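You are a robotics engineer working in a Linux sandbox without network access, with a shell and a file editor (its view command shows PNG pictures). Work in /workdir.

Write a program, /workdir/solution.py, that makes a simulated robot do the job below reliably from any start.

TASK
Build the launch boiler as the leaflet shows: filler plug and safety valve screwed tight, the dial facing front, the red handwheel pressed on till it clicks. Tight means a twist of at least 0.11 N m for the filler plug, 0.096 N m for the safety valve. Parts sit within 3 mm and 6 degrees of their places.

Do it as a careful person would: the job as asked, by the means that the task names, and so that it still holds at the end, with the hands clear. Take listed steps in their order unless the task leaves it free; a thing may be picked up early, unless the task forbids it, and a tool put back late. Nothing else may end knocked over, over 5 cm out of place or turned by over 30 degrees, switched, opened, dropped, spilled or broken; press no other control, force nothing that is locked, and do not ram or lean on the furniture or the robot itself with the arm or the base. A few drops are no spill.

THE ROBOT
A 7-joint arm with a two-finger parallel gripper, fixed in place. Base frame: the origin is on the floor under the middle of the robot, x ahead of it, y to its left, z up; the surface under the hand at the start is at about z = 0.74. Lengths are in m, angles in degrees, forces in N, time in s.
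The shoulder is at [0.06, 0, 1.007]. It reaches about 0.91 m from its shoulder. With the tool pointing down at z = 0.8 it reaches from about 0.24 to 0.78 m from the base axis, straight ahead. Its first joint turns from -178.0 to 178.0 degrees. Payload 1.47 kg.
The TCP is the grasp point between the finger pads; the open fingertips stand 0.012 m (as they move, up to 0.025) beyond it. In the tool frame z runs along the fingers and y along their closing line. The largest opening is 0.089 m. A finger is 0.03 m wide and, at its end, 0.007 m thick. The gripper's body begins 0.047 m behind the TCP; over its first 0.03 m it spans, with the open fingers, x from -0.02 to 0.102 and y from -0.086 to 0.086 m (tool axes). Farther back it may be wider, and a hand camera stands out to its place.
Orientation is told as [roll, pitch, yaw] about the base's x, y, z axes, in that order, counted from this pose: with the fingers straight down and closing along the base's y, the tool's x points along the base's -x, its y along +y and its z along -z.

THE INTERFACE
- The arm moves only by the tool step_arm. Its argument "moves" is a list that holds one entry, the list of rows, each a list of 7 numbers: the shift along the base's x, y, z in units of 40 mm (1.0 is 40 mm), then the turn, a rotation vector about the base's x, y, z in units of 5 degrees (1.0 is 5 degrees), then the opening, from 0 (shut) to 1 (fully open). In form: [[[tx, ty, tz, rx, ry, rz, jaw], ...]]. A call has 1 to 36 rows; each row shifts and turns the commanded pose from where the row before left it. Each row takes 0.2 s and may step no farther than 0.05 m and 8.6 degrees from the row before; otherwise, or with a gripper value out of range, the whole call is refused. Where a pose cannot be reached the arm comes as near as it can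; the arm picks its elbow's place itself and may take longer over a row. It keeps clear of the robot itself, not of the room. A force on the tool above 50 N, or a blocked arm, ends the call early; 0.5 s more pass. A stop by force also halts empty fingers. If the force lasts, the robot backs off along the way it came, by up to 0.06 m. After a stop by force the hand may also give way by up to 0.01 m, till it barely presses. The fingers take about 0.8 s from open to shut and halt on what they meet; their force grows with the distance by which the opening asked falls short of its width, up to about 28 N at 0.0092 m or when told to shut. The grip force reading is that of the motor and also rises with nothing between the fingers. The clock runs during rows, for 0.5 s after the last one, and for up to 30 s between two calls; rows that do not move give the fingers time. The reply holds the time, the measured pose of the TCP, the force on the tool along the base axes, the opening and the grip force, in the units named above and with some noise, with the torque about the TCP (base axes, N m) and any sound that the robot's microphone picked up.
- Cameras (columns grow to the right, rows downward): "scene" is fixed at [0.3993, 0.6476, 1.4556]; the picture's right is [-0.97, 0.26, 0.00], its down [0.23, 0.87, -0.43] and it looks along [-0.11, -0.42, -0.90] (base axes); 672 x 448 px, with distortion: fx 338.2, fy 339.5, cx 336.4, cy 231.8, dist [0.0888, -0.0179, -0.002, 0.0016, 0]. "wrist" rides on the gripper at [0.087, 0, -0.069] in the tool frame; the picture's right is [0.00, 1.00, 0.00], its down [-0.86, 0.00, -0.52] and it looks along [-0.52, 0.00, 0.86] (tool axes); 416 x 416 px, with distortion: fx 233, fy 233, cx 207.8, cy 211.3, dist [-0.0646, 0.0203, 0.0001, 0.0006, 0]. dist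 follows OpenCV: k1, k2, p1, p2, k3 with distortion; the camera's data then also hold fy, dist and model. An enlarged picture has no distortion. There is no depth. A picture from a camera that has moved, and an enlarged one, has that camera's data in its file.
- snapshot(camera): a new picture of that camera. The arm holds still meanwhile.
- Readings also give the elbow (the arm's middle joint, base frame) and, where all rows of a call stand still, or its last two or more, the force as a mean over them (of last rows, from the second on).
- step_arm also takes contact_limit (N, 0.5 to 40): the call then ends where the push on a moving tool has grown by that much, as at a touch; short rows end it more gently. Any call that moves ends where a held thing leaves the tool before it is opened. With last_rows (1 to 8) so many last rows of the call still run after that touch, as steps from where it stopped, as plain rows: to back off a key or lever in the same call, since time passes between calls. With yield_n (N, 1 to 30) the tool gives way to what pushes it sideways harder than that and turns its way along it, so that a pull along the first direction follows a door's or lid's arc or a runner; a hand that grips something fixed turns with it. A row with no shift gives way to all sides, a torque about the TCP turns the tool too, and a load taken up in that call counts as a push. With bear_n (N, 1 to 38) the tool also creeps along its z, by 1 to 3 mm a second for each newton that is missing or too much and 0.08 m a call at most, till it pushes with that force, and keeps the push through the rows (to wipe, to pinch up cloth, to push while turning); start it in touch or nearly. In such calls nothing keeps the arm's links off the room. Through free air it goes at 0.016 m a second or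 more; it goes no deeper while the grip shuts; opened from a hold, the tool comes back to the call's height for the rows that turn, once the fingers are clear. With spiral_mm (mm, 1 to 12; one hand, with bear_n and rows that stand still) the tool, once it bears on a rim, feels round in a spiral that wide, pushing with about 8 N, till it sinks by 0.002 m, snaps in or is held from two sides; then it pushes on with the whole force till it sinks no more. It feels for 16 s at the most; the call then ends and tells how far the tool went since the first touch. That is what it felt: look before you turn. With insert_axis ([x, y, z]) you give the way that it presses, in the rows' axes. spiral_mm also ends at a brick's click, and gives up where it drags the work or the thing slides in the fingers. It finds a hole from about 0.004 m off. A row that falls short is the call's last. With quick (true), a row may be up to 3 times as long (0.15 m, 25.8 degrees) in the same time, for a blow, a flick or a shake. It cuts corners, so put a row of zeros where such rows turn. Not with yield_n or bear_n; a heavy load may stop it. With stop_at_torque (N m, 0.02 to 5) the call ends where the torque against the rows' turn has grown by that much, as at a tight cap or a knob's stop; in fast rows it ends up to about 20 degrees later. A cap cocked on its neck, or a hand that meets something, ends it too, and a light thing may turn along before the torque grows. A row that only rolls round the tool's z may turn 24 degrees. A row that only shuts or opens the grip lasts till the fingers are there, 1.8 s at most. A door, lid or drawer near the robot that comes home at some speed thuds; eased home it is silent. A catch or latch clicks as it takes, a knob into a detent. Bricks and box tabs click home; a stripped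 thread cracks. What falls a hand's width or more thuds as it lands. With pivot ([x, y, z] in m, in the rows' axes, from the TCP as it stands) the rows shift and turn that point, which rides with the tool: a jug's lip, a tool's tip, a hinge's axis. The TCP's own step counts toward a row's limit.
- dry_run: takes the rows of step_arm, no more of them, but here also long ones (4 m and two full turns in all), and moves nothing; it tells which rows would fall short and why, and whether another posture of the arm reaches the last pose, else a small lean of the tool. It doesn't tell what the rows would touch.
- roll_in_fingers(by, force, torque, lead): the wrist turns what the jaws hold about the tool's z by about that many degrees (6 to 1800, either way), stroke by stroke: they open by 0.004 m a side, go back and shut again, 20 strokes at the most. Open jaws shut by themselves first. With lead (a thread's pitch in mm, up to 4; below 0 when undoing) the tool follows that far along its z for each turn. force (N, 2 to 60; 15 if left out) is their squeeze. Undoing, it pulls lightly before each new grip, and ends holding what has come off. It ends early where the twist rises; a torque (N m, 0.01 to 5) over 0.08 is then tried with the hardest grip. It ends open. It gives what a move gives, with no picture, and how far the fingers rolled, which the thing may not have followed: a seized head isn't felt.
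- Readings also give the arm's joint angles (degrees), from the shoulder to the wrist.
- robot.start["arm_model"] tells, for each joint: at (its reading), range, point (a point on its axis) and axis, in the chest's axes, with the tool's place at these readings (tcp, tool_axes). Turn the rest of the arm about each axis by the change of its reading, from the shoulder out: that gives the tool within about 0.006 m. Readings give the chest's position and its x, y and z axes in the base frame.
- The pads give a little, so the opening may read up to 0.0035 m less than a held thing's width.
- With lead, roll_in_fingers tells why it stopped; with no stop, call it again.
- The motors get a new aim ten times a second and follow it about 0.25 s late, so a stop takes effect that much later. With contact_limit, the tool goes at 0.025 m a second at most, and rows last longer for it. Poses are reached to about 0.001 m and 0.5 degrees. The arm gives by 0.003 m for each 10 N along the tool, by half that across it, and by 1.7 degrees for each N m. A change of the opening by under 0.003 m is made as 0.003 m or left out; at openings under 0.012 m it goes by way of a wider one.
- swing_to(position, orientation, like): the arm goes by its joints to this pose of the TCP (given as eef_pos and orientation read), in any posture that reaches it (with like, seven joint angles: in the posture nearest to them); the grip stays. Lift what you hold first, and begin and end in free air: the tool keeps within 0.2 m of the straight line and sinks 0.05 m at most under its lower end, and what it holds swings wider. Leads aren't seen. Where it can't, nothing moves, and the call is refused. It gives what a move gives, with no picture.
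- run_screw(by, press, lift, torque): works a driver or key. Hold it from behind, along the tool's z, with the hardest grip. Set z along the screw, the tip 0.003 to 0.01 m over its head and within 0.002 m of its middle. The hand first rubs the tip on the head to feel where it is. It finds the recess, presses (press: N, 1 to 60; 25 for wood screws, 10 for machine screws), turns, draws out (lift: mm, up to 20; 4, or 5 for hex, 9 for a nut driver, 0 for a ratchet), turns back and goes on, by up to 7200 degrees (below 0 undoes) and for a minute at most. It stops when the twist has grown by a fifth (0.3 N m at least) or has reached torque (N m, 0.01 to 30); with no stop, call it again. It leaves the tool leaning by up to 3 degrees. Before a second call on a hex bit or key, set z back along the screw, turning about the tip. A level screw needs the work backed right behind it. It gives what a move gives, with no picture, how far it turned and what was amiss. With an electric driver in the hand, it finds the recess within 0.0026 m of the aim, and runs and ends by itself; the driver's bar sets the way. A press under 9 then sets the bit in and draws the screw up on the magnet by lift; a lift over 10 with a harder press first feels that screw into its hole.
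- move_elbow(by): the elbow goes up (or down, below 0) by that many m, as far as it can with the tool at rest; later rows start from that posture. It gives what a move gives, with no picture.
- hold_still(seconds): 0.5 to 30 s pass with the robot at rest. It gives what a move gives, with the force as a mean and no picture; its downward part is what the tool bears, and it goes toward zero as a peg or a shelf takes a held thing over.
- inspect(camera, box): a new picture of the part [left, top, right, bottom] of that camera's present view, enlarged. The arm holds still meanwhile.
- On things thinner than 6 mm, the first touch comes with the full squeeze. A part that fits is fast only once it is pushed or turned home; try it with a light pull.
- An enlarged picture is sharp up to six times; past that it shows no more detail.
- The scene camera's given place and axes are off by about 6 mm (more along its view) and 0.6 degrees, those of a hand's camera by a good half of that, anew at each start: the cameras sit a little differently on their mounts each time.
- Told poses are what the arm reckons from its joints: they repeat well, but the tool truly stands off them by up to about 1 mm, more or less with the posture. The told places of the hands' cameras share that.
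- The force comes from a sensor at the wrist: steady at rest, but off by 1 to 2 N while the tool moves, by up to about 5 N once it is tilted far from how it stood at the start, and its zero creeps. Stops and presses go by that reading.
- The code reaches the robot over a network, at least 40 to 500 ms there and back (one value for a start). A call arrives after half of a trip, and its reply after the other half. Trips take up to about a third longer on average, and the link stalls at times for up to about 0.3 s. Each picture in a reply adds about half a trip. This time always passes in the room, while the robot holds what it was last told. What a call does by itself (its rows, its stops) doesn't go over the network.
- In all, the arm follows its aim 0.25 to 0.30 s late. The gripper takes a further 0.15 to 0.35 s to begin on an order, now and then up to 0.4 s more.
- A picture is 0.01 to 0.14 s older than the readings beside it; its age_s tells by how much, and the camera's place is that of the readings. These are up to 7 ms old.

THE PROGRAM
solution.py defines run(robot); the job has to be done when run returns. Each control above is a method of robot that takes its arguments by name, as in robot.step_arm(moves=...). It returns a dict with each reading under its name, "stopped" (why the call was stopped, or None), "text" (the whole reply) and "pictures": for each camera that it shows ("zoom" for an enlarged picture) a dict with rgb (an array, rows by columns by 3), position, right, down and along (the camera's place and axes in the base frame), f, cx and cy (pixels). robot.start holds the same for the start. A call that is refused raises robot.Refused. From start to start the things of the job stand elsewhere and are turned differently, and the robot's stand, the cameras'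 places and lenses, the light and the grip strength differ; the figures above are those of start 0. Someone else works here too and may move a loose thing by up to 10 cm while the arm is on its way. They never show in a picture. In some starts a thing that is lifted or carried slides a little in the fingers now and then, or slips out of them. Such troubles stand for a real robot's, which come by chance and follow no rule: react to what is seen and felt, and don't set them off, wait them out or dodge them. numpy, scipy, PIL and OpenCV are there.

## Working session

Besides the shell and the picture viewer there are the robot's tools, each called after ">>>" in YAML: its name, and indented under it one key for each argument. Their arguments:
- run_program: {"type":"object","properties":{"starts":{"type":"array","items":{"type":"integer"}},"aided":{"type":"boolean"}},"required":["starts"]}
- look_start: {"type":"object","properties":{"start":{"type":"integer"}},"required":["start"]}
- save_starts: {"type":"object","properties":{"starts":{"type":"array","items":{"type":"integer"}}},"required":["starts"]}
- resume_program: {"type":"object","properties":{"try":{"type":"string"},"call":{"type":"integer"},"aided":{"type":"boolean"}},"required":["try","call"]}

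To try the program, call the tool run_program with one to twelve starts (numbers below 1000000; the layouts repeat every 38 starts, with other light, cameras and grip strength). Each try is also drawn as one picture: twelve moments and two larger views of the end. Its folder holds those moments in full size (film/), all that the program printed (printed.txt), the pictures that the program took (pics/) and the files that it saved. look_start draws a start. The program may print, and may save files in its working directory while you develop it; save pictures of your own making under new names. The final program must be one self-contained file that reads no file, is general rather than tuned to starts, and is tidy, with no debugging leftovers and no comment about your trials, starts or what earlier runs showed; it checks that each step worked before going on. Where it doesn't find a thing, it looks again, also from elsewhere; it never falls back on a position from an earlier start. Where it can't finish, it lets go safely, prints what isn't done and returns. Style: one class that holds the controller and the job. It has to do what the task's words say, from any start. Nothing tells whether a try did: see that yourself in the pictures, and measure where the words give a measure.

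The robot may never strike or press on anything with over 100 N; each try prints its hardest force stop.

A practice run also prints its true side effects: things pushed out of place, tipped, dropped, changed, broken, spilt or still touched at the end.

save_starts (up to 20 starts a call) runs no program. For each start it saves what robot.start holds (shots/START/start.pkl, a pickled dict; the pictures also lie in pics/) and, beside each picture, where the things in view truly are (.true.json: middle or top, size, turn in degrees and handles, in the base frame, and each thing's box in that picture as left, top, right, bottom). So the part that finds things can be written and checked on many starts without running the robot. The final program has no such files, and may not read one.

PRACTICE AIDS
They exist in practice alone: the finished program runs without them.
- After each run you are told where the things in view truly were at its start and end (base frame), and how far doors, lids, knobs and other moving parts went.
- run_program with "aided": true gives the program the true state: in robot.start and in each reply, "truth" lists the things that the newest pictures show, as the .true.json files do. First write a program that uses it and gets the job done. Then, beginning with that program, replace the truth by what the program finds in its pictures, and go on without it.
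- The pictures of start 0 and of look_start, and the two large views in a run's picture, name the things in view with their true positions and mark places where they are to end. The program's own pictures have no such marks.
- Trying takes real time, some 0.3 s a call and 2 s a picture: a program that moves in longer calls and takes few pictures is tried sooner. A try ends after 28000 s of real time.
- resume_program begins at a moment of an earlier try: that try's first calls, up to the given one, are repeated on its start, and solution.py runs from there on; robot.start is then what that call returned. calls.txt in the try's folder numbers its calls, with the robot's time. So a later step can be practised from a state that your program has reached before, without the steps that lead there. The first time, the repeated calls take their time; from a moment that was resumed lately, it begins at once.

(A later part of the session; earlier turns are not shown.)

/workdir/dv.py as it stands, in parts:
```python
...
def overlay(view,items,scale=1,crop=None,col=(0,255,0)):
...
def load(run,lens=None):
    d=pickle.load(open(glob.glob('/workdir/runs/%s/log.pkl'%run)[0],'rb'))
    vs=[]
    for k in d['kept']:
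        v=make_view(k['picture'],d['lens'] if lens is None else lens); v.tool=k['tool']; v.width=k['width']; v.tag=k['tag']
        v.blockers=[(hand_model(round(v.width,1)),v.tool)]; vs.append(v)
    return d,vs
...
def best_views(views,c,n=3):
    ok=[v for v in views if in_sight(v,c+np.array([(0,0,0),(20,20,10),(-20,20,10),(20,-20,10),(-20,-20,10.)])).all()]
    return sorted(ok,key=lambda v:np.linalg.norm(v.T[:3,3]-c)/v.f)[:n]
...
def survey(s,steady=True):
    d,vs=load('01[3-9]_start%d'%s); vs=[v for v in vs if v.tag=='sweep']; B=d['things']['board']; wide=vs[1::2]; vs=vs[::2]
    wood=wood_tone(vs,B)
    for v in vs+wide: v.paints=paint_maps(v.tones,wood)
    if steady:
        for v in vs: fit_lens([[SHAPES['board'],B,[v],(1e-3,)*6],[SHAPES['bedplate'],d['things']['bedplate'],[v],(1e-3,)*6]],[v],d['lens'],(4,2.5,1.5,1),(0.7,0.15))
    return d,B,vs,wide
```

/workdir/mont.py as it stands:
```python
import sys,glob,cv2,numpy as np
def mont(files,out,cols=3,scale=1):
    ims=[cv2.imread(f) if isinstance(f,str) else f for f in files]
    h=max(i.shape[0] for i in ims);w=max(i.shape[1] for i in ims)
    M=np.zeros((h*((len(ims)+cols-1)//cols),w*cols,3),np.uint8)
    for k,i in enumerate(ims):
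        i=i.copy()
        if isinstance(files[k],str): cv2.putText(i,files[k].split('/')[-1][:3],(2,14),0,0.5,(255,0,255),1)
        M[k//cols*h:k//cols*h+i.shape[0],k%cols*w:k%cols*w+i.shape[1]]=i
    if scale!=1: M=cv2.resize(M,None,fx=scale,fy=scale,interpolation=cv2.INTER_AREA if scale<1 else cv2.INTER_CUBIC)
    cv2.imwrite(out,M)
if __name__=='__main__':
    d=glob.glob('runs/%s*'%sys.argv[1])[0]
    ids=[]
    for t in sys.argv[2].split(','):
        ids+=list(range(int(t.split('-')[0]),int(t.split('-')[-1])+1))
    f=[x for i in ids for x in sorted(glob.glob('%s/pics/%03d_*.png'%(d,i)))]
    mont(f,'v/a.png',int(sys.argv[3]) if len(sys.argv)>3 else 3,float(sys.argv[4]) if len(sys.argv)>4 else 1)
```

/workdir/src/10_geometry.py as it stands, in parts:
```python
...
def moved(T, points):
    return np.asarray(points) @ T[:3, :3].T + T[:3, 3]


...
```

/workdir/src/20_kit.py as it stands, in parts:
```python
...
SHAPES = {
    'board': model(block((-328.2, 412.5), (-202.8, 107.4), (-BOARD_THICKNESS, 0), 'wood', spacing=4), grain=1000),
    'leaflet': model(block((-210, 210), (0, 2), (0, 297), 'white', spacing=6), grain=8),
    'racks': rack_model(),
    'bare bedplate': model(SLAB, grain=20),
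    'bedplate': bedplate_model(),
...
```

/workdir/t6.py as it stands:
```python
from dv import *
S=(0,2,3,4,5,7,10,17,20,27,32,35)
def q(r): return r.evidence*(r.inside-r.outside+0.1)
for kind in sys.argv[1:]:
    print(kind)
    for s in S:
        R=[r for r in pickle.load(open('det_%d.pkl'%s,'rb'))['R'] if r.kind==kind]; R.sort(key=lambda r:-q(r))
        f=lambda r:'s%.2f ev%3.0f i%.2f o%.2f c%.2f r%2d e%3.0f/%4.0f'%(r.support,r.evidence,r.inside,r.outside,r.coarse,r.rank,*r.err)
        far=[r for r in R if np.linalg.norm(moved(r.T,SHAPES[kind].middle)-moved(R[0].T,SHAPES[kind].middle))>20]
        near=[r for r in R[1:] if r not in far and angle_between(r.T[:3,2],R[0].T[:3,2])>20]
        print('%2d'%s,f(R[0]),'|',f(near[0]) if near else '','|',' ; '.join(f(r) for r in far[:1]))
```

```bash
cd /workdir && sed -i 's/if r not in far and/if not any(r is x for x in far) and/' t6.py && python3 t6.py plug valve wick dial wheel
```

```text
plug
 0 s0.88 ev 44 i0.72 o0.07 c1.13 r 0 e  1/   2 |  | s0.47 ev 23 i0.90 o0.57 c1.02 r 5 e476/ 158
 2 s0.91 ev 46 i0.94 o0.05 c1.20 r 0 e  1/   0 | s0.63 ev 25 i0.87 o0.14 c1.10 r 0 e  6/  24 | s0.42 ev 18 i0.97 o0.64 c1.04 r 7 e493/ 139
 3 s0.76 ev 35 i0.74 o0.08 c1.10 r 0 e  3/   2 | s0.56 ev 20 i0.76 o0.11 c1.02 r 0 e  8/  22 | s0.48 ev 15 i0.94 o0.65 c0.95 r 4 e503/ 109
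 4 s0.84 ev 40 i0.95 o0.09 c1.22 r 0 e  1/   1 | s0.64 ev 25 i0.95 o0.10 c1.13 r 0 e  3/  22 | s0.46 ev 23 i0.97 o0.68 c1.10 r 5 e426/ 148
 5 s0.61 ev 35 i0.75 o0.02 c0.96 r 3 e  4/  -2 | s0.44 ev 12 i0.65 o0.03 c0.96 r 3 e  6/ -60 | s0.39 ev  7 i0.87 o0.49 c0.90 r 1 e 95/ -64
 7 s0.67 ev 43 i0.75 o0.03 c1.05 r 3 e  2/  -2 | s0.40 ev  8 i0.66 o0.07 c0.97 r 3 e  2/ -65 | s0.49 ev 26 i0.51 o0.03 c0.96 r 0 e104/  81
10 s0.54 ev 25 i0.86 o0.02 c1.08 r 0 e  1/  -1 | s0.45 ev 10 i0.77 o0.12 c1.07 r 0 e  7/ -81 | s0.45 ev 12 i0.90 o0.52 c1.04 r 3 e205/ -50
17 s0.60 ev 39 i0.93 o0.13 c1.09 r 1 e  2/  -3 | s0.49 ev 14 i0.90 o0.23 c1.03 r 1 e  9/ -62 | s0.44 ev 22 i0.55 o0.07 c0.92 r 0 e 88/  88
20 s0.88 ev 42 i0.71 o0.10 c1.10 r 2 e  2/   1 | s0.57 ev 20 i0.73 o0.12 c1.06 r 2 e  7/  26 | s0.48 ev 27 i0.58 o0.10 c0.94 r 0 e 73/ 167
27 s0.66 ev 37 i0.74 o0.02 c0.96 r 3 e  1/  -2 | s0.43 ev 11 i0.66 o0.04 c0.94 r 3 e  8/ -59 | s0.43 ev 20 i0.56 o0.08 c0.91 r 0 e 36/  88
32 s0.56 ev 31 i0.76 o0.05 c1.04 r 4 e  3/  -2 | s0.42 ev  8 i0.70 o0.11 c0.96 r 4 e  6/ -76 | s0.51 ev 15 i0.95 o0.62 c0.99 r 5 e516/ -53
35 s0.80 ev 36 i0.52 o0.06 c1.02 r 8 e  2/   3 | s0.44 ev 11 i0.56 o0.06 c0.91 r 8 e 10/  31 | s0.42 ev 19 i0.45 o0.01 c0.92 r 6 e140/ 148
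valve
 0 s0.64 ev 51 i0.78 o0.05 c0.98 r 1 e -1/   0 | s0.37 ev  8 i0.73 o0.11 c0.89 r 1 e -1/   0 | s0.41 ev 11 i0.59 o0.04 c0.90 r11 e -1/   0
 2 s0.61 ev 43 i0.78 o0.06 c0.93 r 1 e -1/   0 | s0.37 ev  9 i0.73 o0.12 c0.89 r 1 e -1/   0 | s0.42 ev 10 i0.70 o0.00 c0.98 r 8 e -1/   0
 3 s0.51 ev 17 i0.71 o0.01 c0.99 r 5 e -1/   0 | s0.28 ev -2 i0.69 o0.00 c0.86 r 5 e -1/   0 | s0.33 ev  5 i0.64 o0.07 c0.87 r 2 e -1/   0
 4 s0.62 ev 50 i0.90 o0.05 c1.05 r 1 e -1/   0 | s0.34 ev  5 i0.86 o0.06 c0.88 r 1 e -1/   0 | s0.33 ev  3 i0.62 o0.01 c0.88 r 3 e -1/   0
 5 s0.53 ev 33 i0.77 o0.04 c0.96 r 2 e -1/   0 | s0.39 ev 12 i0.70 o0.08 c0.88 r 2 e -1/   0 | s0.33 ev  3 i0.81 o0.18 c0.91 r 3 e -1/   0
 7 s0.59 ev 36 i0.76 o0.03 c0.99 r 0 e -1/   0 | s0.44 ev 14 i0.73 o0.04 c0.95 r 0 e -1/   0 | s0.40 ev 11 i0.71 o0.00 c1.02 r 4 e -1/   0
10 s0.54 ev 35 i0.69 o0.05 c0.95 r 1 e -1/   0 | s0.38 ev  8 i0.69 o0.06 c0.88 r 1 e -1/   0 | s0.35 ev  5 i0.83 o0.35 c0.89 r 0 e -1/   0
17 s0.62 ev 47 i0.75 o0.05 c0.98 r 0 e -1/   0 | s0.43 ev 14 i0.74 o0.09 c0.91 r 0 e -1/   0 | s0.47 ev 20 i0.56 o0.01 c0.89 r 7 e -1/   0
20 s0.65 ev 49 i0.82 o0.08 c0.97 r 0 e -1/   0 | s0.37 ev  8 i0.77 o0.13 c0.92 r 0 e -1/   0 | s0.34 ev  4 i0.70 o0.00 c0.88 r 1 e -1/   0
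27 s0.55 ev 37 i0.79 o0.06 c0.99 r 0 e -1/   0 | s0.40 ev 12 i0.73 o0.10 c0.90 r 0 e -1/   0 | s0.40 ev 13 i0.51 o0.01 c0.88 r12 e -1/   0
32 s0.39 ev 14 i0.72 o0.03 c0.87 r 3 e -1/   0 | s0.31 ev  2 i0.66 o0.08 c0.86 r 3 e -1/   0 | s0.34 ev  4 i0.69 o0.24 c0.82 r 2 e -1/   0
35 s0.51 ev 29 i0.52 o0.03 c0.85 r10 e -1/   0 |  | s0.55 ev 19 i0.77 o0.01 c1.08 r 6 e -1/   0
wick
 0 s0.75 ev 21 i0.63 o0.05 c0.95 r 2 e  3/ 170 | s0.67 ev 21 i0.64 o0.06 c1.10 r 2 e  3/   1 | s0.82 ev 21 i0.62 o0.05 c1.08 r 1 e  2/ 180
 2 s0.73 ev 28 i0.59 o0.02 c1.06 r 1 e  2/   1 | s0.88 ev 28 i0.58 o0.02 c1.11 r 1 e  1/ 179 | s0.74 ev 19 i0.66 o0.03 c1.20 r 0 e  1/ 172
 3 s0.76 ev 30 i0.58 o0.09 c0.99 r 0 e  2/   1 | s0.93 ev 30 i0.57 o0.09 c1.01 r 0 e  3/ 179 | s0.68 ev 24 i0.62 o0.03 c1.07 r 1 e  3/   2
 4 s0.85 ev 26 i0.53 o0.01 c1.08 r 1 e  1/ 179 | s0.70 ev 26 i0.53 o0.01 c1.06 r 1 e  0/   1 | s0.83 ev 20 i0.58 o0.05 c1.17 r 0 e  1/ 180
 5 s0.70 ev 26 i0.66 o0.05 c0.97 r 0 e  1/   4 | s0.80 ev 25 i0.66 o0.05 c1.03 r 0 e  1/ 176 | s0.76 ev 23 i0.67 o0.19 c0.93 r 1 e  1/ 178
 7 s0.92 ev 31 i0.50 o0.01 c1.05 r 1 e  3/ 178 | s0.76 ev 30 i0.50 o0.01 c1.00 r 1 e  3/   3 | s0.88 ev 28 i0.47 o0.01 c1.02 r 2 e  1/ 180
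10 s0.88 ev 28 i0.50 o0.01 c1.05 r 0 e  1/ 178 | s0.72 ev 27 i0.50 o0.01 c1.06 r 0 e  1/   3 | s0.37 ev  3 i0.35 o0.23 c0.45 r 4 e 72/ 117
17 s0.76 ev 30 i0.59 o0.04 c1.06 r 2 e  1/   1 | s0.89 ev 28 i0.59 o0.04 c1.05 r 2 e  1/ 179 | s0.81 ev 25 i0.54 o0.06 c1.09 r 4 e  2/ 176
20 s0.65 ev 18 i0.71 o0.03 c1.13 r 1 e  1/   1 | s0.75 ev 17 i0.64 o0.04 c1.10 r 1 e  2/ 172 | s0.65 ev 23 i0.48 o0.06 c0.98 r 4 e  2/   2
27 s0.79 ev 32 i0.61 o0.10 c1.13 r 0 e  2/-179 | s0.94 ev 31 i0.61 o0.10 c1.17 r 0 e  2/  -1 | s0.92 ev 22 i0.75 o0.03 c1.14 r 1 e  1/ 179
32 s0.91 ev 25 i0.62 o0.03 c1.11 r 1 e  1/ 179 | s0.70 ev 24 i0.61 o0.03 c1.08 r 1 e  1/   1 | s0.66 ev 21 i0.71 o0.02 c1.07 r 0 e  0/  18
35 s0.76 ev 24 i0.73 o0.03 c1.10 r 0 e  1/  25 | s0.69 ev 21 i0.71 o0.03 c1.07 r 0 e  1/  21 | s0.87 ev 21 i0.69 o0.01 c1.16 r 1 e  1/ 178
dial
 0 s0.59 ev 45 i0.80 o0.11 c1.01 r 3 e  1/   1 |  | s0.44 ev 27 i0.80 o0.44 c0.93 r 6 e679/  20
 2 s0.62 ev 64 i0.80 o0.09 c1.01 r 6 e  1/   1 |  | s0.42 ev 17 i0.77 o0.50 c0.90 r 4 e495/  24
 3 s0.63 ev 77 i0.73 o0.05 c1.00 r14 e  2/   2 |  | s0.34 ev  7 i0.93 o0.59 c0.95 r11 e729/  16
 4 s0.66 ev 76 i0.78 o0.14 c1.01 r10 e  2/   1 |  | s0.36 ev 13 i0.82 o0.37 c0.89 r 5 e475/ 179
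 5 s0.62 ev 50 i0.75 o0.07 c1.01 r 6 e  2/   2 | s0.37 ev 15 i0.66 o0.11 c0.86 r 6 e 11/ 179 | s0.30 ev -1 i0.95 o0.66 c0.83 r17 e682/  29
 7 s0.61 ev 46 i0.79 o0.06 c1.01 r 2 e  2/   1 |  | s0.43 ev 21 i0.91 o0.61 c1.04 r 7 e665/  30
10 s0.58 ev 56 i0.75 o0.08 c0.99 r 6 e  1/   1 |  | s0.39 ev 16 i0.89 o0.84 c0.88 r11 e716/  30
17 s0.60 ev 37 i0.78 o0.21 c0.99 r 6 e  7/   3 | s0.48 ev 32 i0.74 o0.29 c0.90 r 6 e  2/ 178 | s0.41 ev 20 i0.91 o0.85 c0.86 r11 e717/  31
20 s0.74 ev 90 i0.84 o0.08 c1.03 r 8 e  2/   1 |  | s0.33 ev  6 i0.88 o0.59 c0.90 r10 e730/  29
27 s0.59 ev 58 i0.78 o0.09 c0.99 r 9 e  3/   1 | s0.35 ev 11 i0.69 o0.14 c0.85 r 9 e 11/ 177 | s0.41 ev 23 i0.84 o0.64 c0.89 r 2 e444/ 178
32 s0.57 ev 45 i0.79 o0.08 c1.04 r 2 e  1/   1 | s0.43 ev 19 i0.75 o0.09 c0.89 r 2 e 10/ 179 | s0.38 ev 13 i0.99 o0.94 c0.93 r12 e736/  14
35 s0.60 ev 44 i0.72 o0.08 c1.01 r 1 e  1/   1 |  | s0.34 ev  8 i0.97 o0.75 c0.93 r16 e731/  30
wheel
 0 s0.30 ev -1 i0.92 o0.17 c1.21 r 0 e -1/   0 | s0.29 ev -2 i0.91 o0.17 c1.22 r 0 e -1/   0 | 
 2 s0.33 ev  8 i0.91 o0.08 c1.21 r 0 e -1/   0 | s0.32 ev  7 i0.92 o0.06 c1.21 r 0 e -1/   0 | 
 3 s0.40 ev 27 i0.92 o0.03 c1.28 r 0 e -1/   0 | s0.39 ev 24 i0.92 o0.05 c1.24 r 0 e -1/   0 | 
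 4 s0.41 ev 30 i0.95 o0.02 c1.26 r 0 e -1/   0 | s0.40 ev 29 i0.95 o0.02 c1.28 r 0 e -1/   0 | 
 5 s0.42 ev 34 i0.96 o0.02 c1.28 r 0 e -1/   0 | s0.41 ev 32 i0.96 o0.02 c1.27 r 0 e -1/   0 | 
 7 s0.45 ev 38 i0.93 o0.14 c1.29 r 0 e -1/   0 | s0.42 ev 32 i0.94 o0.03 c1.26 r 0 e -1/   0 | 
10 s0.43 ev 38 i0.94 o0.02 c1.25 r 0 e -1/   0 | s0.36 ev 17 i0.93 o0.04 c1.21 r 0 e -1/   0 | 
17 s0.47 ev 44 i0.96 o0.03 c1.23 r 0 e -1/   0 | s0.43 ev 33 i0.95 o0.03 c1.24 r 0 e -1/   0 | 
20 s0.48 ev 47 i0.94 o0.03 c1.25 r 0 e -1/   0 | s0.47 ev 43 i0.94 o0.04 c1.26 r 0 e -1/   0 | 
27 s0.43 ev 33 i0.95 o0.04 c1.28 r 0 e -1/   0 | s0.38 ev 22 i0.94 o0.05 c1.26 r 0 e -1/   0 | 
32 s0.42 ev 35 i0.92 o0.02 c1.26 r 0 e -1/   0 | s0.41 ev 30 i0.93 o0.02 c1.27 r 0 e -1/   0 | 
35 s0.38 ev 22 i0.93 o0.03 c1.20 r 0 e -1/   0 | s0.38 ev 21 i0.93 o0.04 c1.26 r 1 e -1/   0 | 
```

```bash
cd /workdir && python3 t6.py burner separator dome funnel 'separator top' 'funnel top' | cut -c1-150 && cat > t7.py <<'E'
from dv import *
def q(r): return r.evidence*(r.inside-r.outside+0.1)
ims=[[],[]]
for s in (0,2,3,4,5,7,10,17,20,27,32,35):
    d,B,vs,wide=survey(s)
    for k,kind in enumerate(('valve','wheel')):
        R=[r for r in pickle.load(open('det_%d.pkl'%s,'rb'))['R'] if r.kind==kind]; r=max(R,key=q); c=moved(r.T,SHAPES[kind].middle)
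        v=best_views(vs,c)[0]; ims[k].append(overlay(v,[(SHAPES[kind],r.T)],crop=(c,36,220)))
mont(ims[0]+ims[1],'v/a.png',6)
E
python3 t7.py
```

```text
burner
 0 s0.55 ev112 i0.80 o0.15 c1.18 r 5 e  3/  13 | s0.77 ev 87 i0.83 o0.02 c1.15 r 5 e  6/ 177 | s0.35 ev 18 i0.73 o0.16 c0.96 r 4 e 21/  27
 2 s0.59 ev131 i0.90 o0.01 c1.18 r 7 e  1/  -2 | s0.33 ev  6 i0.91 o0.09 c1.07 r10 e  4/ 155 | s0.36 ev 13 i0.96 o0.75 c1.00 r16 e384/ 155
 3 s0.59 ev132 i0.88 o0.01 c1.24 r 7 e  2/  -1 | s0.38 ev 18 i0.75 o0.18 c0.93 r 6 e 11/ 158 | s0.41 ev 27 i0.96 o0.66 c1.01 r10 e344/  76
 4 s0.46 ev 74 i0.90 o0.10 c1.16 r 7 e  3/  11 | s0.59 ev 64 i0.87 o0.09 c0.96 r 6 e 13/ 179 | s0.33 ev  7 i0.96 o0.57 c0.92 r12 e356/ 176
 5 s0.57 ev114 i0.72 o0.03 c1.14 r 8 e  1/  12 | s0.44 ev 29 i0.68 o0.05 c1.00 r 8 e  4/ 151 | s0.33 ev  7 i0.90 o0.68 c0.89 r13 e259/ 158
 7 s0.48 ev 39 i0.82 o0.10 c1.01 r 5 e 10/ 178 | s0.46 ev 35 i0.84 o0.25 c0.96 r 6 e  3/  98 | s0.47 ev 37 i0.74 o0.59 c0.97 r 8 e297/ 171
10 s0.58 ev121 i0.90 o0.02 c1.20 r 7 e  2/   2 | s0.54 ev 50 i0.88 o0.02 c1.07 r 7 e 10/ 149 | s0.29 ev -3 i0.98 o0.62 c0.94 r10 e311/ 154
17 s0.36 ev 19 i0.55 o0.11 c0.89 r 4 e 10/  -3 |  | s0.38 ev 15 i0.98 o0.54 c0.93 r10 e182/  81
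20 s0.45 ev 30 i0.62 o0.10 c0.91 r 6 e 14/ 178 |  | s0.33 ev  6 i0.97 o0.83 c0.97 r12 e290/ 180
27 s0.69 ev161 i0.85 o0.03 c1.26 r 5 e  2/   2 | s0.61 ev 62 i0.85 o0.04 c1.03 r 2 e  8/ 176 | s0.37 ev 14 i0.88 o0.48 c0.91 r16 e379/ 174
32 s0.47 ev 38 i0.78 o0.12 c0.86 r 5 e 15/ 178 | s0.25 ev-14 i0.79 o0.38 c0.84 r 5 e 15/  88 | s0.33 ev  9 i0.90 o0.81 c0.87 r12 e166/  87
35 s0.71 ev 72 i0.70 o0.02 c1.15 r 4 e  8/ 177 | s0.45 ev 66 i0.68 o0.02 c1.14 r 4 e  2/   1 | s0.35 ev 10 i0.98 o0.61 c0.93 r12 e281/ 170
separator
 0 s0.40 ev 24 i0.80 o0.14 c1.02 r 4 e257/   0 | s0.39 ev 19 i0.80 o0.14 c1.03 r 4 e257/   0 | s0.36 ev 11 i0.68 o0.02 c1.00 r 6 e  5/  -1
 2 s0.75 ev121 i0.91 o0.02 c1.32 r 5 e  1/   0 | s0.82 ev116 i0.91 o0.02 c1.33 r 5 e  2/ 180 | s0.33 ev  6 i0.88 o0.20 c0.97 r 7 e313/  97
 3 s0.67 ev 90 i0.87 o0.23 c1.23 r 3 e  2/   1 | s0.74 ev 81 i0.87 o0.23 c1.27 r 3 e  2/ 179 | s0.32 ev  4 i0.96 o0.83 c1.01 r 9 e 76/ 163
 4 s0.78 ev107 i0.85 o0.02 c1.19 r 4 e  2/ 180 | s0.48 ev 48 i0.83 o0.03 c1.19 r 4 e  2/   2 | s0.41 ev 27 i0.99 o0.77 c0.93 r12 e166/ 101
 5 s0.57 ev 73 i0.89 o0.21 c1.23 r 5 e  1/   1 | s0.49 ev 43 i0.89 o0.22 c1.27 r 5 e  2/ 179 | s0.30 ev -0 i0.80 o0.73 c0.91 r14 e 83/  53
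 7 s0.38 ev 14 i0.98 o0.85 c0.95 r12 e 51/ -13 | s0.31 ev  1 i0.98 o0.86 c1.00 r12 e 50/  38 | s0.32 ev  6 i0.88 o0.61 c0.98 r 7 e 17/ -52
10 s0.56 ev 72 i0.93 o0.24 c1.23 r 4 e  3/   1 | s0.48 ev 39 i0.92 o0.25 c1.24 r 4 e  3/ 178 | s0.31 ev  1 i0.82 o0.25 c0.89 r 7 e263/  99
17 s0.69 ev108 i0.94 o0.02 c1.29 r 3 e  1/   0 | s0.75 ev100 i0.94 o0.02 c1.28 r 3 e  2/ 180 | s0.29 ev -3 i0.76 o0.67 c0.96 r 9 e351/  40
20 s0.68 ev104 i0.94 o0.02 c1.22 r 4 e  1/   0 | s0.71 ev 92 i0.93 o0.02 c1.23 r 4 e  2/ 179 | s0.49 ev 35 i0.60 o0.15 c0.94 r 6 e219/  90
27 s0.54 ev 52 i0.78 o0.17 c1.01 r 5 e252/   2 | s0.37 ev 14 i0.83 o0.16 c0.95 r 2 e256/   5 | s0.43 ev 26 i0.72 o0.00 c0.92 r 6 e  4/  -0
32 s0.56 ev 57 i0.92 o0.02 c1.20 r 7 e  1/ 180 | s0.56 ev 55 i0.80 o0.02 c0.96 r 6 e  1/   0 | s0.28 ev -4 i0.99 o0.85 c1.01 r11 e146/ 161
35 s0.72 ev114 i0.93 o0.00 c1.20 r 9 e  1/   2 | s0.73 ev 88 i0.92 o0.00 c1.16 r 9 e  1/  -0 | s0.39 ev 18 i0.63 o0.15 c0.92 r 2 e356/   4
dome
 0 s0.67 ev 50 i0.84 o0.02 c1.08 r 2 e  0/   1 | s0.34 ev  6 i0.74 o0.09 c0.95 r 2 e 11/ 177 | s0.46 ev 24 i0.89 o0.25 c0.96 r 4 e575/  89
 2 s0.65 ev 59 i0.84 o0.00 c1.04 r 2 e  2/  -3 | s0.32 ev  3 i0.84 o0.05 c0.87 r 2 e 20/ -45 | s0.41 ev 14 i0.89 o0.31 c0.91 r 4 e658/ -27
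 3 s0.64 ev 48 i0.85 o0.00 c1.08 r 1 e  2/   3 | s0.32 ev  2 i0.78 o0.08 c0.88 r 1 e 11/ -11 | s0.43 ev 15 i0.92 o0.40 c0.96 r 4 e704/ -19
 4 s0.57 ev 45 i0.79 o0.00 c1.04 r 2 e  3/  -4 |  | s0.42 ev 16 i0.79 o0.07 c0.84 r 2 e 19/ -44
 5 s0.59 ev 39 i0.85 o0.04 c1.06 r 1 e  1/   1 | s0.28 ev -2 i0.84 o0.09 c0.90 r 1 e  4/  29 | s0.37 ev 11 i0.97 o0.69 c0.83 r 7 e703/  83
 7 s0.67 ev 47 i0.90 o0.03 c1.05 r 1 e  2/   0 | s0.30 ev  1 i0.85 o0.24 c0.85 r 1 e 15/ 153 | s0.38 ev 13 i0.89 o0.48 c0.91 r 5 e539/  88
10 s0.63 ev 42 i0.84 o0.03 c1.02 r 3 e  2/   1 | s0.34 ev  5 i0.73 o0.10 c0.98 r 3 e 13/ 165 | s0.32 ev  3 i0.92 o0.43 c0.82 r 4 e741/  30
17 s0.60 ev 34 i0.87 o0.04 c1.09 r 2 e  2/   2 | s0.32 ev  4 i0.74 o0.17 c0.95 r 2 e 17/ 156 | s0.35 ev  8 i0.94 o0.78 c0.91 r 9 e773/  78
20 s0.76 ev 77 i0.85 o0.00 c1.18 r 3 e  3/  -1 | s0.46 ev 24 i0.85 o0.01 c0.86 r 3 e  5/ -28 | s0.42 ev 16 i0.82 o0.09 c0.91 r 3 e 23/ -46
27 s0.70 ev 53 i0.89 o0.04 c1.11 r 1 e  1/   1 | s0.33 ev  5 i0.84 o0.11 c0.93 r 1 e 13/ 159 | s0.43 ev 20 i0.95 o0.63 c0.85 r17 e777/  85
32 s0.68 ev 52 i0.89 o0.04 c1.10 r 0 e  2/   0 | s0.32 ev  3 i0.83 o0.10 c0.93 r 0 e 14/ 163 | s0.43 ev 18 i0.86 o0.23 c0.84 r 5 e697/  80
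35 s0.70 ev 46 i0.84 o0.05 c1.05 r 0 e  2/   1 | s0.33 ev  5 i0.80 o0.05 c0.97 r 0 e 14/ 171 | s0.48 ev 30 i0.75 o0.28 c0.85 r 2 e730/  93
funnel
 0 s0.76 ev110 i0.91 o0.10 c1.16 r 4 e  0/  -1 | s0.43 ev 34 i0.86 o0.16 c1.09 r 4 e  3/   0 | s0.42 ev 21 i0.61 o0.20 c0.76 r 4 e 21/ -28
 2 s0.71 ev 98 i0.89 o0.03 c1.03 r 1 e  2/   0 | s0.51 ev 40 i0.82 o0.21 c0.86 r 1 e  2/ 180 | s0.36 ev 12 i0.35 o0.24 c0.87 r 5 e376/ 100
 3 s0.73 ev 94 i0.84 o0.09 c1.30 r 1 e  2/   0 | s0.48 ev 35 i0.68 o0.32 c1.15 r 1 e  3/ 180 | s0.36 ev 14 i0.39 o0.13 c0.92 r 3 e187/  31
 4 s0.57 ev 65 i0.72 o0.19 c0.95 r 1 e  2/ 180 | s0.44 ev 38 i0.76 o0.08 c1.07 r 1 e  2/   4 | s0.34 ev  9 i0.60 o0.17 c0.90 r 2 e318/  30
 5 s0.69 ev108 i0.92 o0.04 c1.11 r 2 e  1/   0 | s0.35 ev 13 i0.80 o0.21 c1.00 r 2 e  4/ 179 | s0.35 ev 13 i0.60 o0.18 c0.97 r 3 e124/  30
 7 s0.77 ev128 i0.89 o0.01 c1.15 r 1 e  2/   0 | s0.48 ev 41 i0.72 o0.26 c1.04 r 1 e  3/ 180 | s0.42 ev 28 i0.47 o0.13 c0.94 r 4 e154/  26
10 s0.68 ev 86 i0.89 o0.03 c0.91 r 1 e  1/   0 | s0.34 ev  7 i0.81 o0.15 c0.80 r 1 e  2/ 173 | s0.43 ev 25 i0.87 o0.48 c0.80 r 3 e377/  88
17 s0.52 ev 51 i0.72 o0.24 c1.06 r 0 e  2/ 180 | s0.41 ev 30 i0.78 o0.08 c1.19 r 0 e  4/   4 | s0.45 ev 27 i0.31 o0.22 c0.77 r 5 e281/ 101
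20 s0.43 ev 36 i0.80 o0.09 c1.18 r 1 e  3/   5 | s0.36 ev 15 i0.74 o0.16 c1.08 r 1 e  1/ 174 | s0.36 ev 10 i0.27 o0.21 c0.70 r 4 e199/ 103
27 s0.76 ev109 i0.92 o0.02 c1.06 r 0 e  1/   0 | s0.55 ev 49 i0.84 o0.20 c0.91 r 0 e  1/ 180 | s0.39 ev 20 i0.51 o0.14 c0.96 r 3 e421/  30
32 s0.72 ev 92 i0.79 o0.07 c1.23 r 1 e  2/   0 | s0.45 ev 29 i0.64 o0.27 c1.08 r 1 e  3/ 180 | s0.36 ev 15 i0.44 o0.09 c0.93 r 4 e171/  30
35 s0.46 ev 39 i0.91 o0.20 c1.15 r 1 e  2/  -5 | s0.43 ev 24 i0.79 o0.31 c0.73 r 2 e 15/  16 | s0.43 ev 22 i0.25 o0.22 c0.75 r 5 e336/  10
separator top
 0 s0.67 ev106 i0.74 o0.09 c1.09 r 0 e  1/   1 | s0.29 ev -3 i0.59 o0.08 c0.82 r 0 e 10/ 159 | s0.30 ev  1 i0.69 o0.20 c0.71 r 2 e284/ 169
 2 s0.71 ev118 i0.75 o0.12 c1.19 r 0 e  2/   0 | s0.28 ev -7 i0.65 o0.22 c0.91 r 0 e  8/  32 | s0.30 ev -0 i0.64 o0.13 c0.84 r 2 e261/ 170
 3 s0.70 ev112 i0.80 o0.08 c1.22 r 0 e  2/   1 | s0.37 ev 18 i0.69 o0.07 c0.92 r 0 e  6/  24 | s0.47 ev 40 i0.46 o0.00 c0.92 r 3 e224/ 158
 4 s0.69 ev110 i0.83 o0.04 c1.17 r 0 e  2/   0 | s0.41 ev 30 i0.71 o0.03 c0.93 r 0 e  1/  23 | s0.48 ev 42 i0.67 o0.01 c1.06 r 2 e142/ 158
 5 s0.64 ev 96 i0.89 o0.13 c1.02 r 0 e  1/   1 | s0.35 ev 14 i0.74 o0.16 c0.78 r 0 e  1/  40 | s0.46 ev 37 i0.67 o0.01 c1.02 r 3 e270/ 123
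 7 s0.75 ev128 i0.84 o0.07 c1.23 r 0 e  2/   0 | s0.40 ev 28 i0.77 o0.26 c0.99 r 0 e  6/  24 | s0.51 ev 50 i0.50 o0.00 c0.99 r 4 e211/ 179
10 s0.61 ev 89 i0.84 o0.07 c1.10 r 0 e  1/  -2 | s0.31 ev  3 i0.65 o0.09 c0.85 r 0 e  1/ -20 | s0.23 ev-17 i0.35 o0.33 c0.61 r 4 e378/  99
17 s0.65 ev100 i0.79 o0.04 c1.23 r 1 e  1/   0 | s0.36 ev 16 i0.73 o0.10 c0.89 r 1 e  2/  22 | s0.36 ev 14 i0.71 o0.21 c0.84 r 0 e206/ 145
20 s0.73 ev122 i0.89 o0.10 c1.07 r 0 e  2/   1 | s0.31 ev  4 i0.68 o0.11 c0.78 r 0 e  2/ -10 | s0.33 ev  7 i0.72 o0.19 c0.86 r 1 e157/ 120
27 s0.65 ev 98 i0.74 o0.05 c1.13 r 1 e  1/   0 | s0.42 ev 32 i0.65 o0.06 c0.93 r 1 e  4/  25 | s0.54 ev 57 i0.59 o0.01 c0.98 r 3 e120/ 167
32 s0.64 ev 98 i0.86 o0.07 c1.11 r 0 e  1/  -1 | s0.31 ev  2 i0.66 o0.10 c0.85 r 0 e  2/ -16 | s0.46 ev 37 i0.45 o0.00 c0.95 r 4 e208/ 130
35 s0.75 ev126 i0.85 o0.02 c1.28 r 0 e  2/   0 | s0.37 ev 20 i0.75 o0.26 c0.93 r 0 e  5/  24 | s0.48 ev 41 i0.56 o0.01 c1.02 r 4 e212/ 171
funnel top
 0 s0.73 ev 78 i0.87 o0.00 c1.29 r 0 e  2/   1 | s0.41 ev 19 i0.81 o0.10 c1.06 r 0 e  5/  26 | s0.44 ev 21 i0.04 o0.01 c0.39 r 1 e390/ 117
 2 s0.76 ev 79 i0.90 o0.00 c1.29 r 0 e  2/   0 | s0.41 ev 20 i0.87 o0.09 c1.09 r 0 e  4/  32 | s0.31 ev  1 i0.04 o0.01 c0.39 r 3 e275/ 116
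 3 s0.52 ev 55 i0.62 o0.01 c1.10 r 0 e  3/  -1 | s0.26 ev -6 i0.59 o0.11 c0.82 r 0 e  5/-117 | s0.45 ev 26 i0.10 o0.06 c0.78 r 4 e206/-160
 4 s0.70 ev 76 i0.58 o0.00 c0.78 r 0 e  2/   1 | s0.37 ev 11 i0.51 o0.06 c0.70 r 0 e  9/  49 | s0.31 ev  2 i0.07 o0.00 c0.47 r 2 e237/ -32
 5 s0.59 ev 72 i0.72 o0.01 c1.15 r 0 e  1/  -5 | s0.33 ev  6 i0.67 o0.08 c0.91 r 0 e  1/-106 | 
 7 s0.65 ev 63 i0.74 o0.00 c1.09 r 0 e  3/   1 | s0.37 ev 13 i0.70 o0.07 c0.93 r 0 e  5/  41 | s0.48 ev 32 i0.09 o0.08 c0.78 r 4 e136/  35
10 s0.58 ev 49 i0.68 o0.02 c1.20 r 0 e  1/  -1 | s0.46 ev 26 i0.70 o0.04 c1.02 r 0 e  3/  21 | s0.49 ev 32 i0.09 o0.06 c0.80 r 1 e330/  29
17 s0.78 ev 83 i0.88 o0.00 c1.29 r 0 e  1/   0 | s0.51 ev 34 i0.84 o0.05 c1.09 r 0 e  4/  28 | s0.42 ev 23 i0.04 o0.01 c0.39 r 2 e442/ 116
20 s0.82 ev 92 i0.91 o0.00 c1.31 r 0 e  3/   1 | s0.47 ev 30 i0.88 o0.06 c1.08 r 0 e  4/  23 | s0.52 ev 42 i0.05 o0.02 c0.41 r 2 e279/ 116
27 s0.72 ev 75 i0.84 o0.00 c1.25 r 0 e  2/   1 | s0.36 ev 11 i0.81 o0.08 c1.03 r 0 e  3/  32 | s0.47 ev 29 i0.07 o0.00 c0.61 r 4 e136/  32
32 s0.69 ev 69 i0.80 o0.01 c1.22 r 0 e  2/   1 | s0.46 ev 28 i0.75 o0.09 c1.07 r 0 e  6/  23 | s0.47 ev 28 i0.09 o0.03 c0.83 r 3 e 98/  17
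35 s0.80 ev 88 i0.76 o0.00 c1.21 r 0 e  2/   0 | s0.53 ev 40 i0.74 o0.04 c1.01 r 0 e  3/  21 | s0.42 ev 32 i0.09 o0.04 c0.80 r 2 e117/ 173
```

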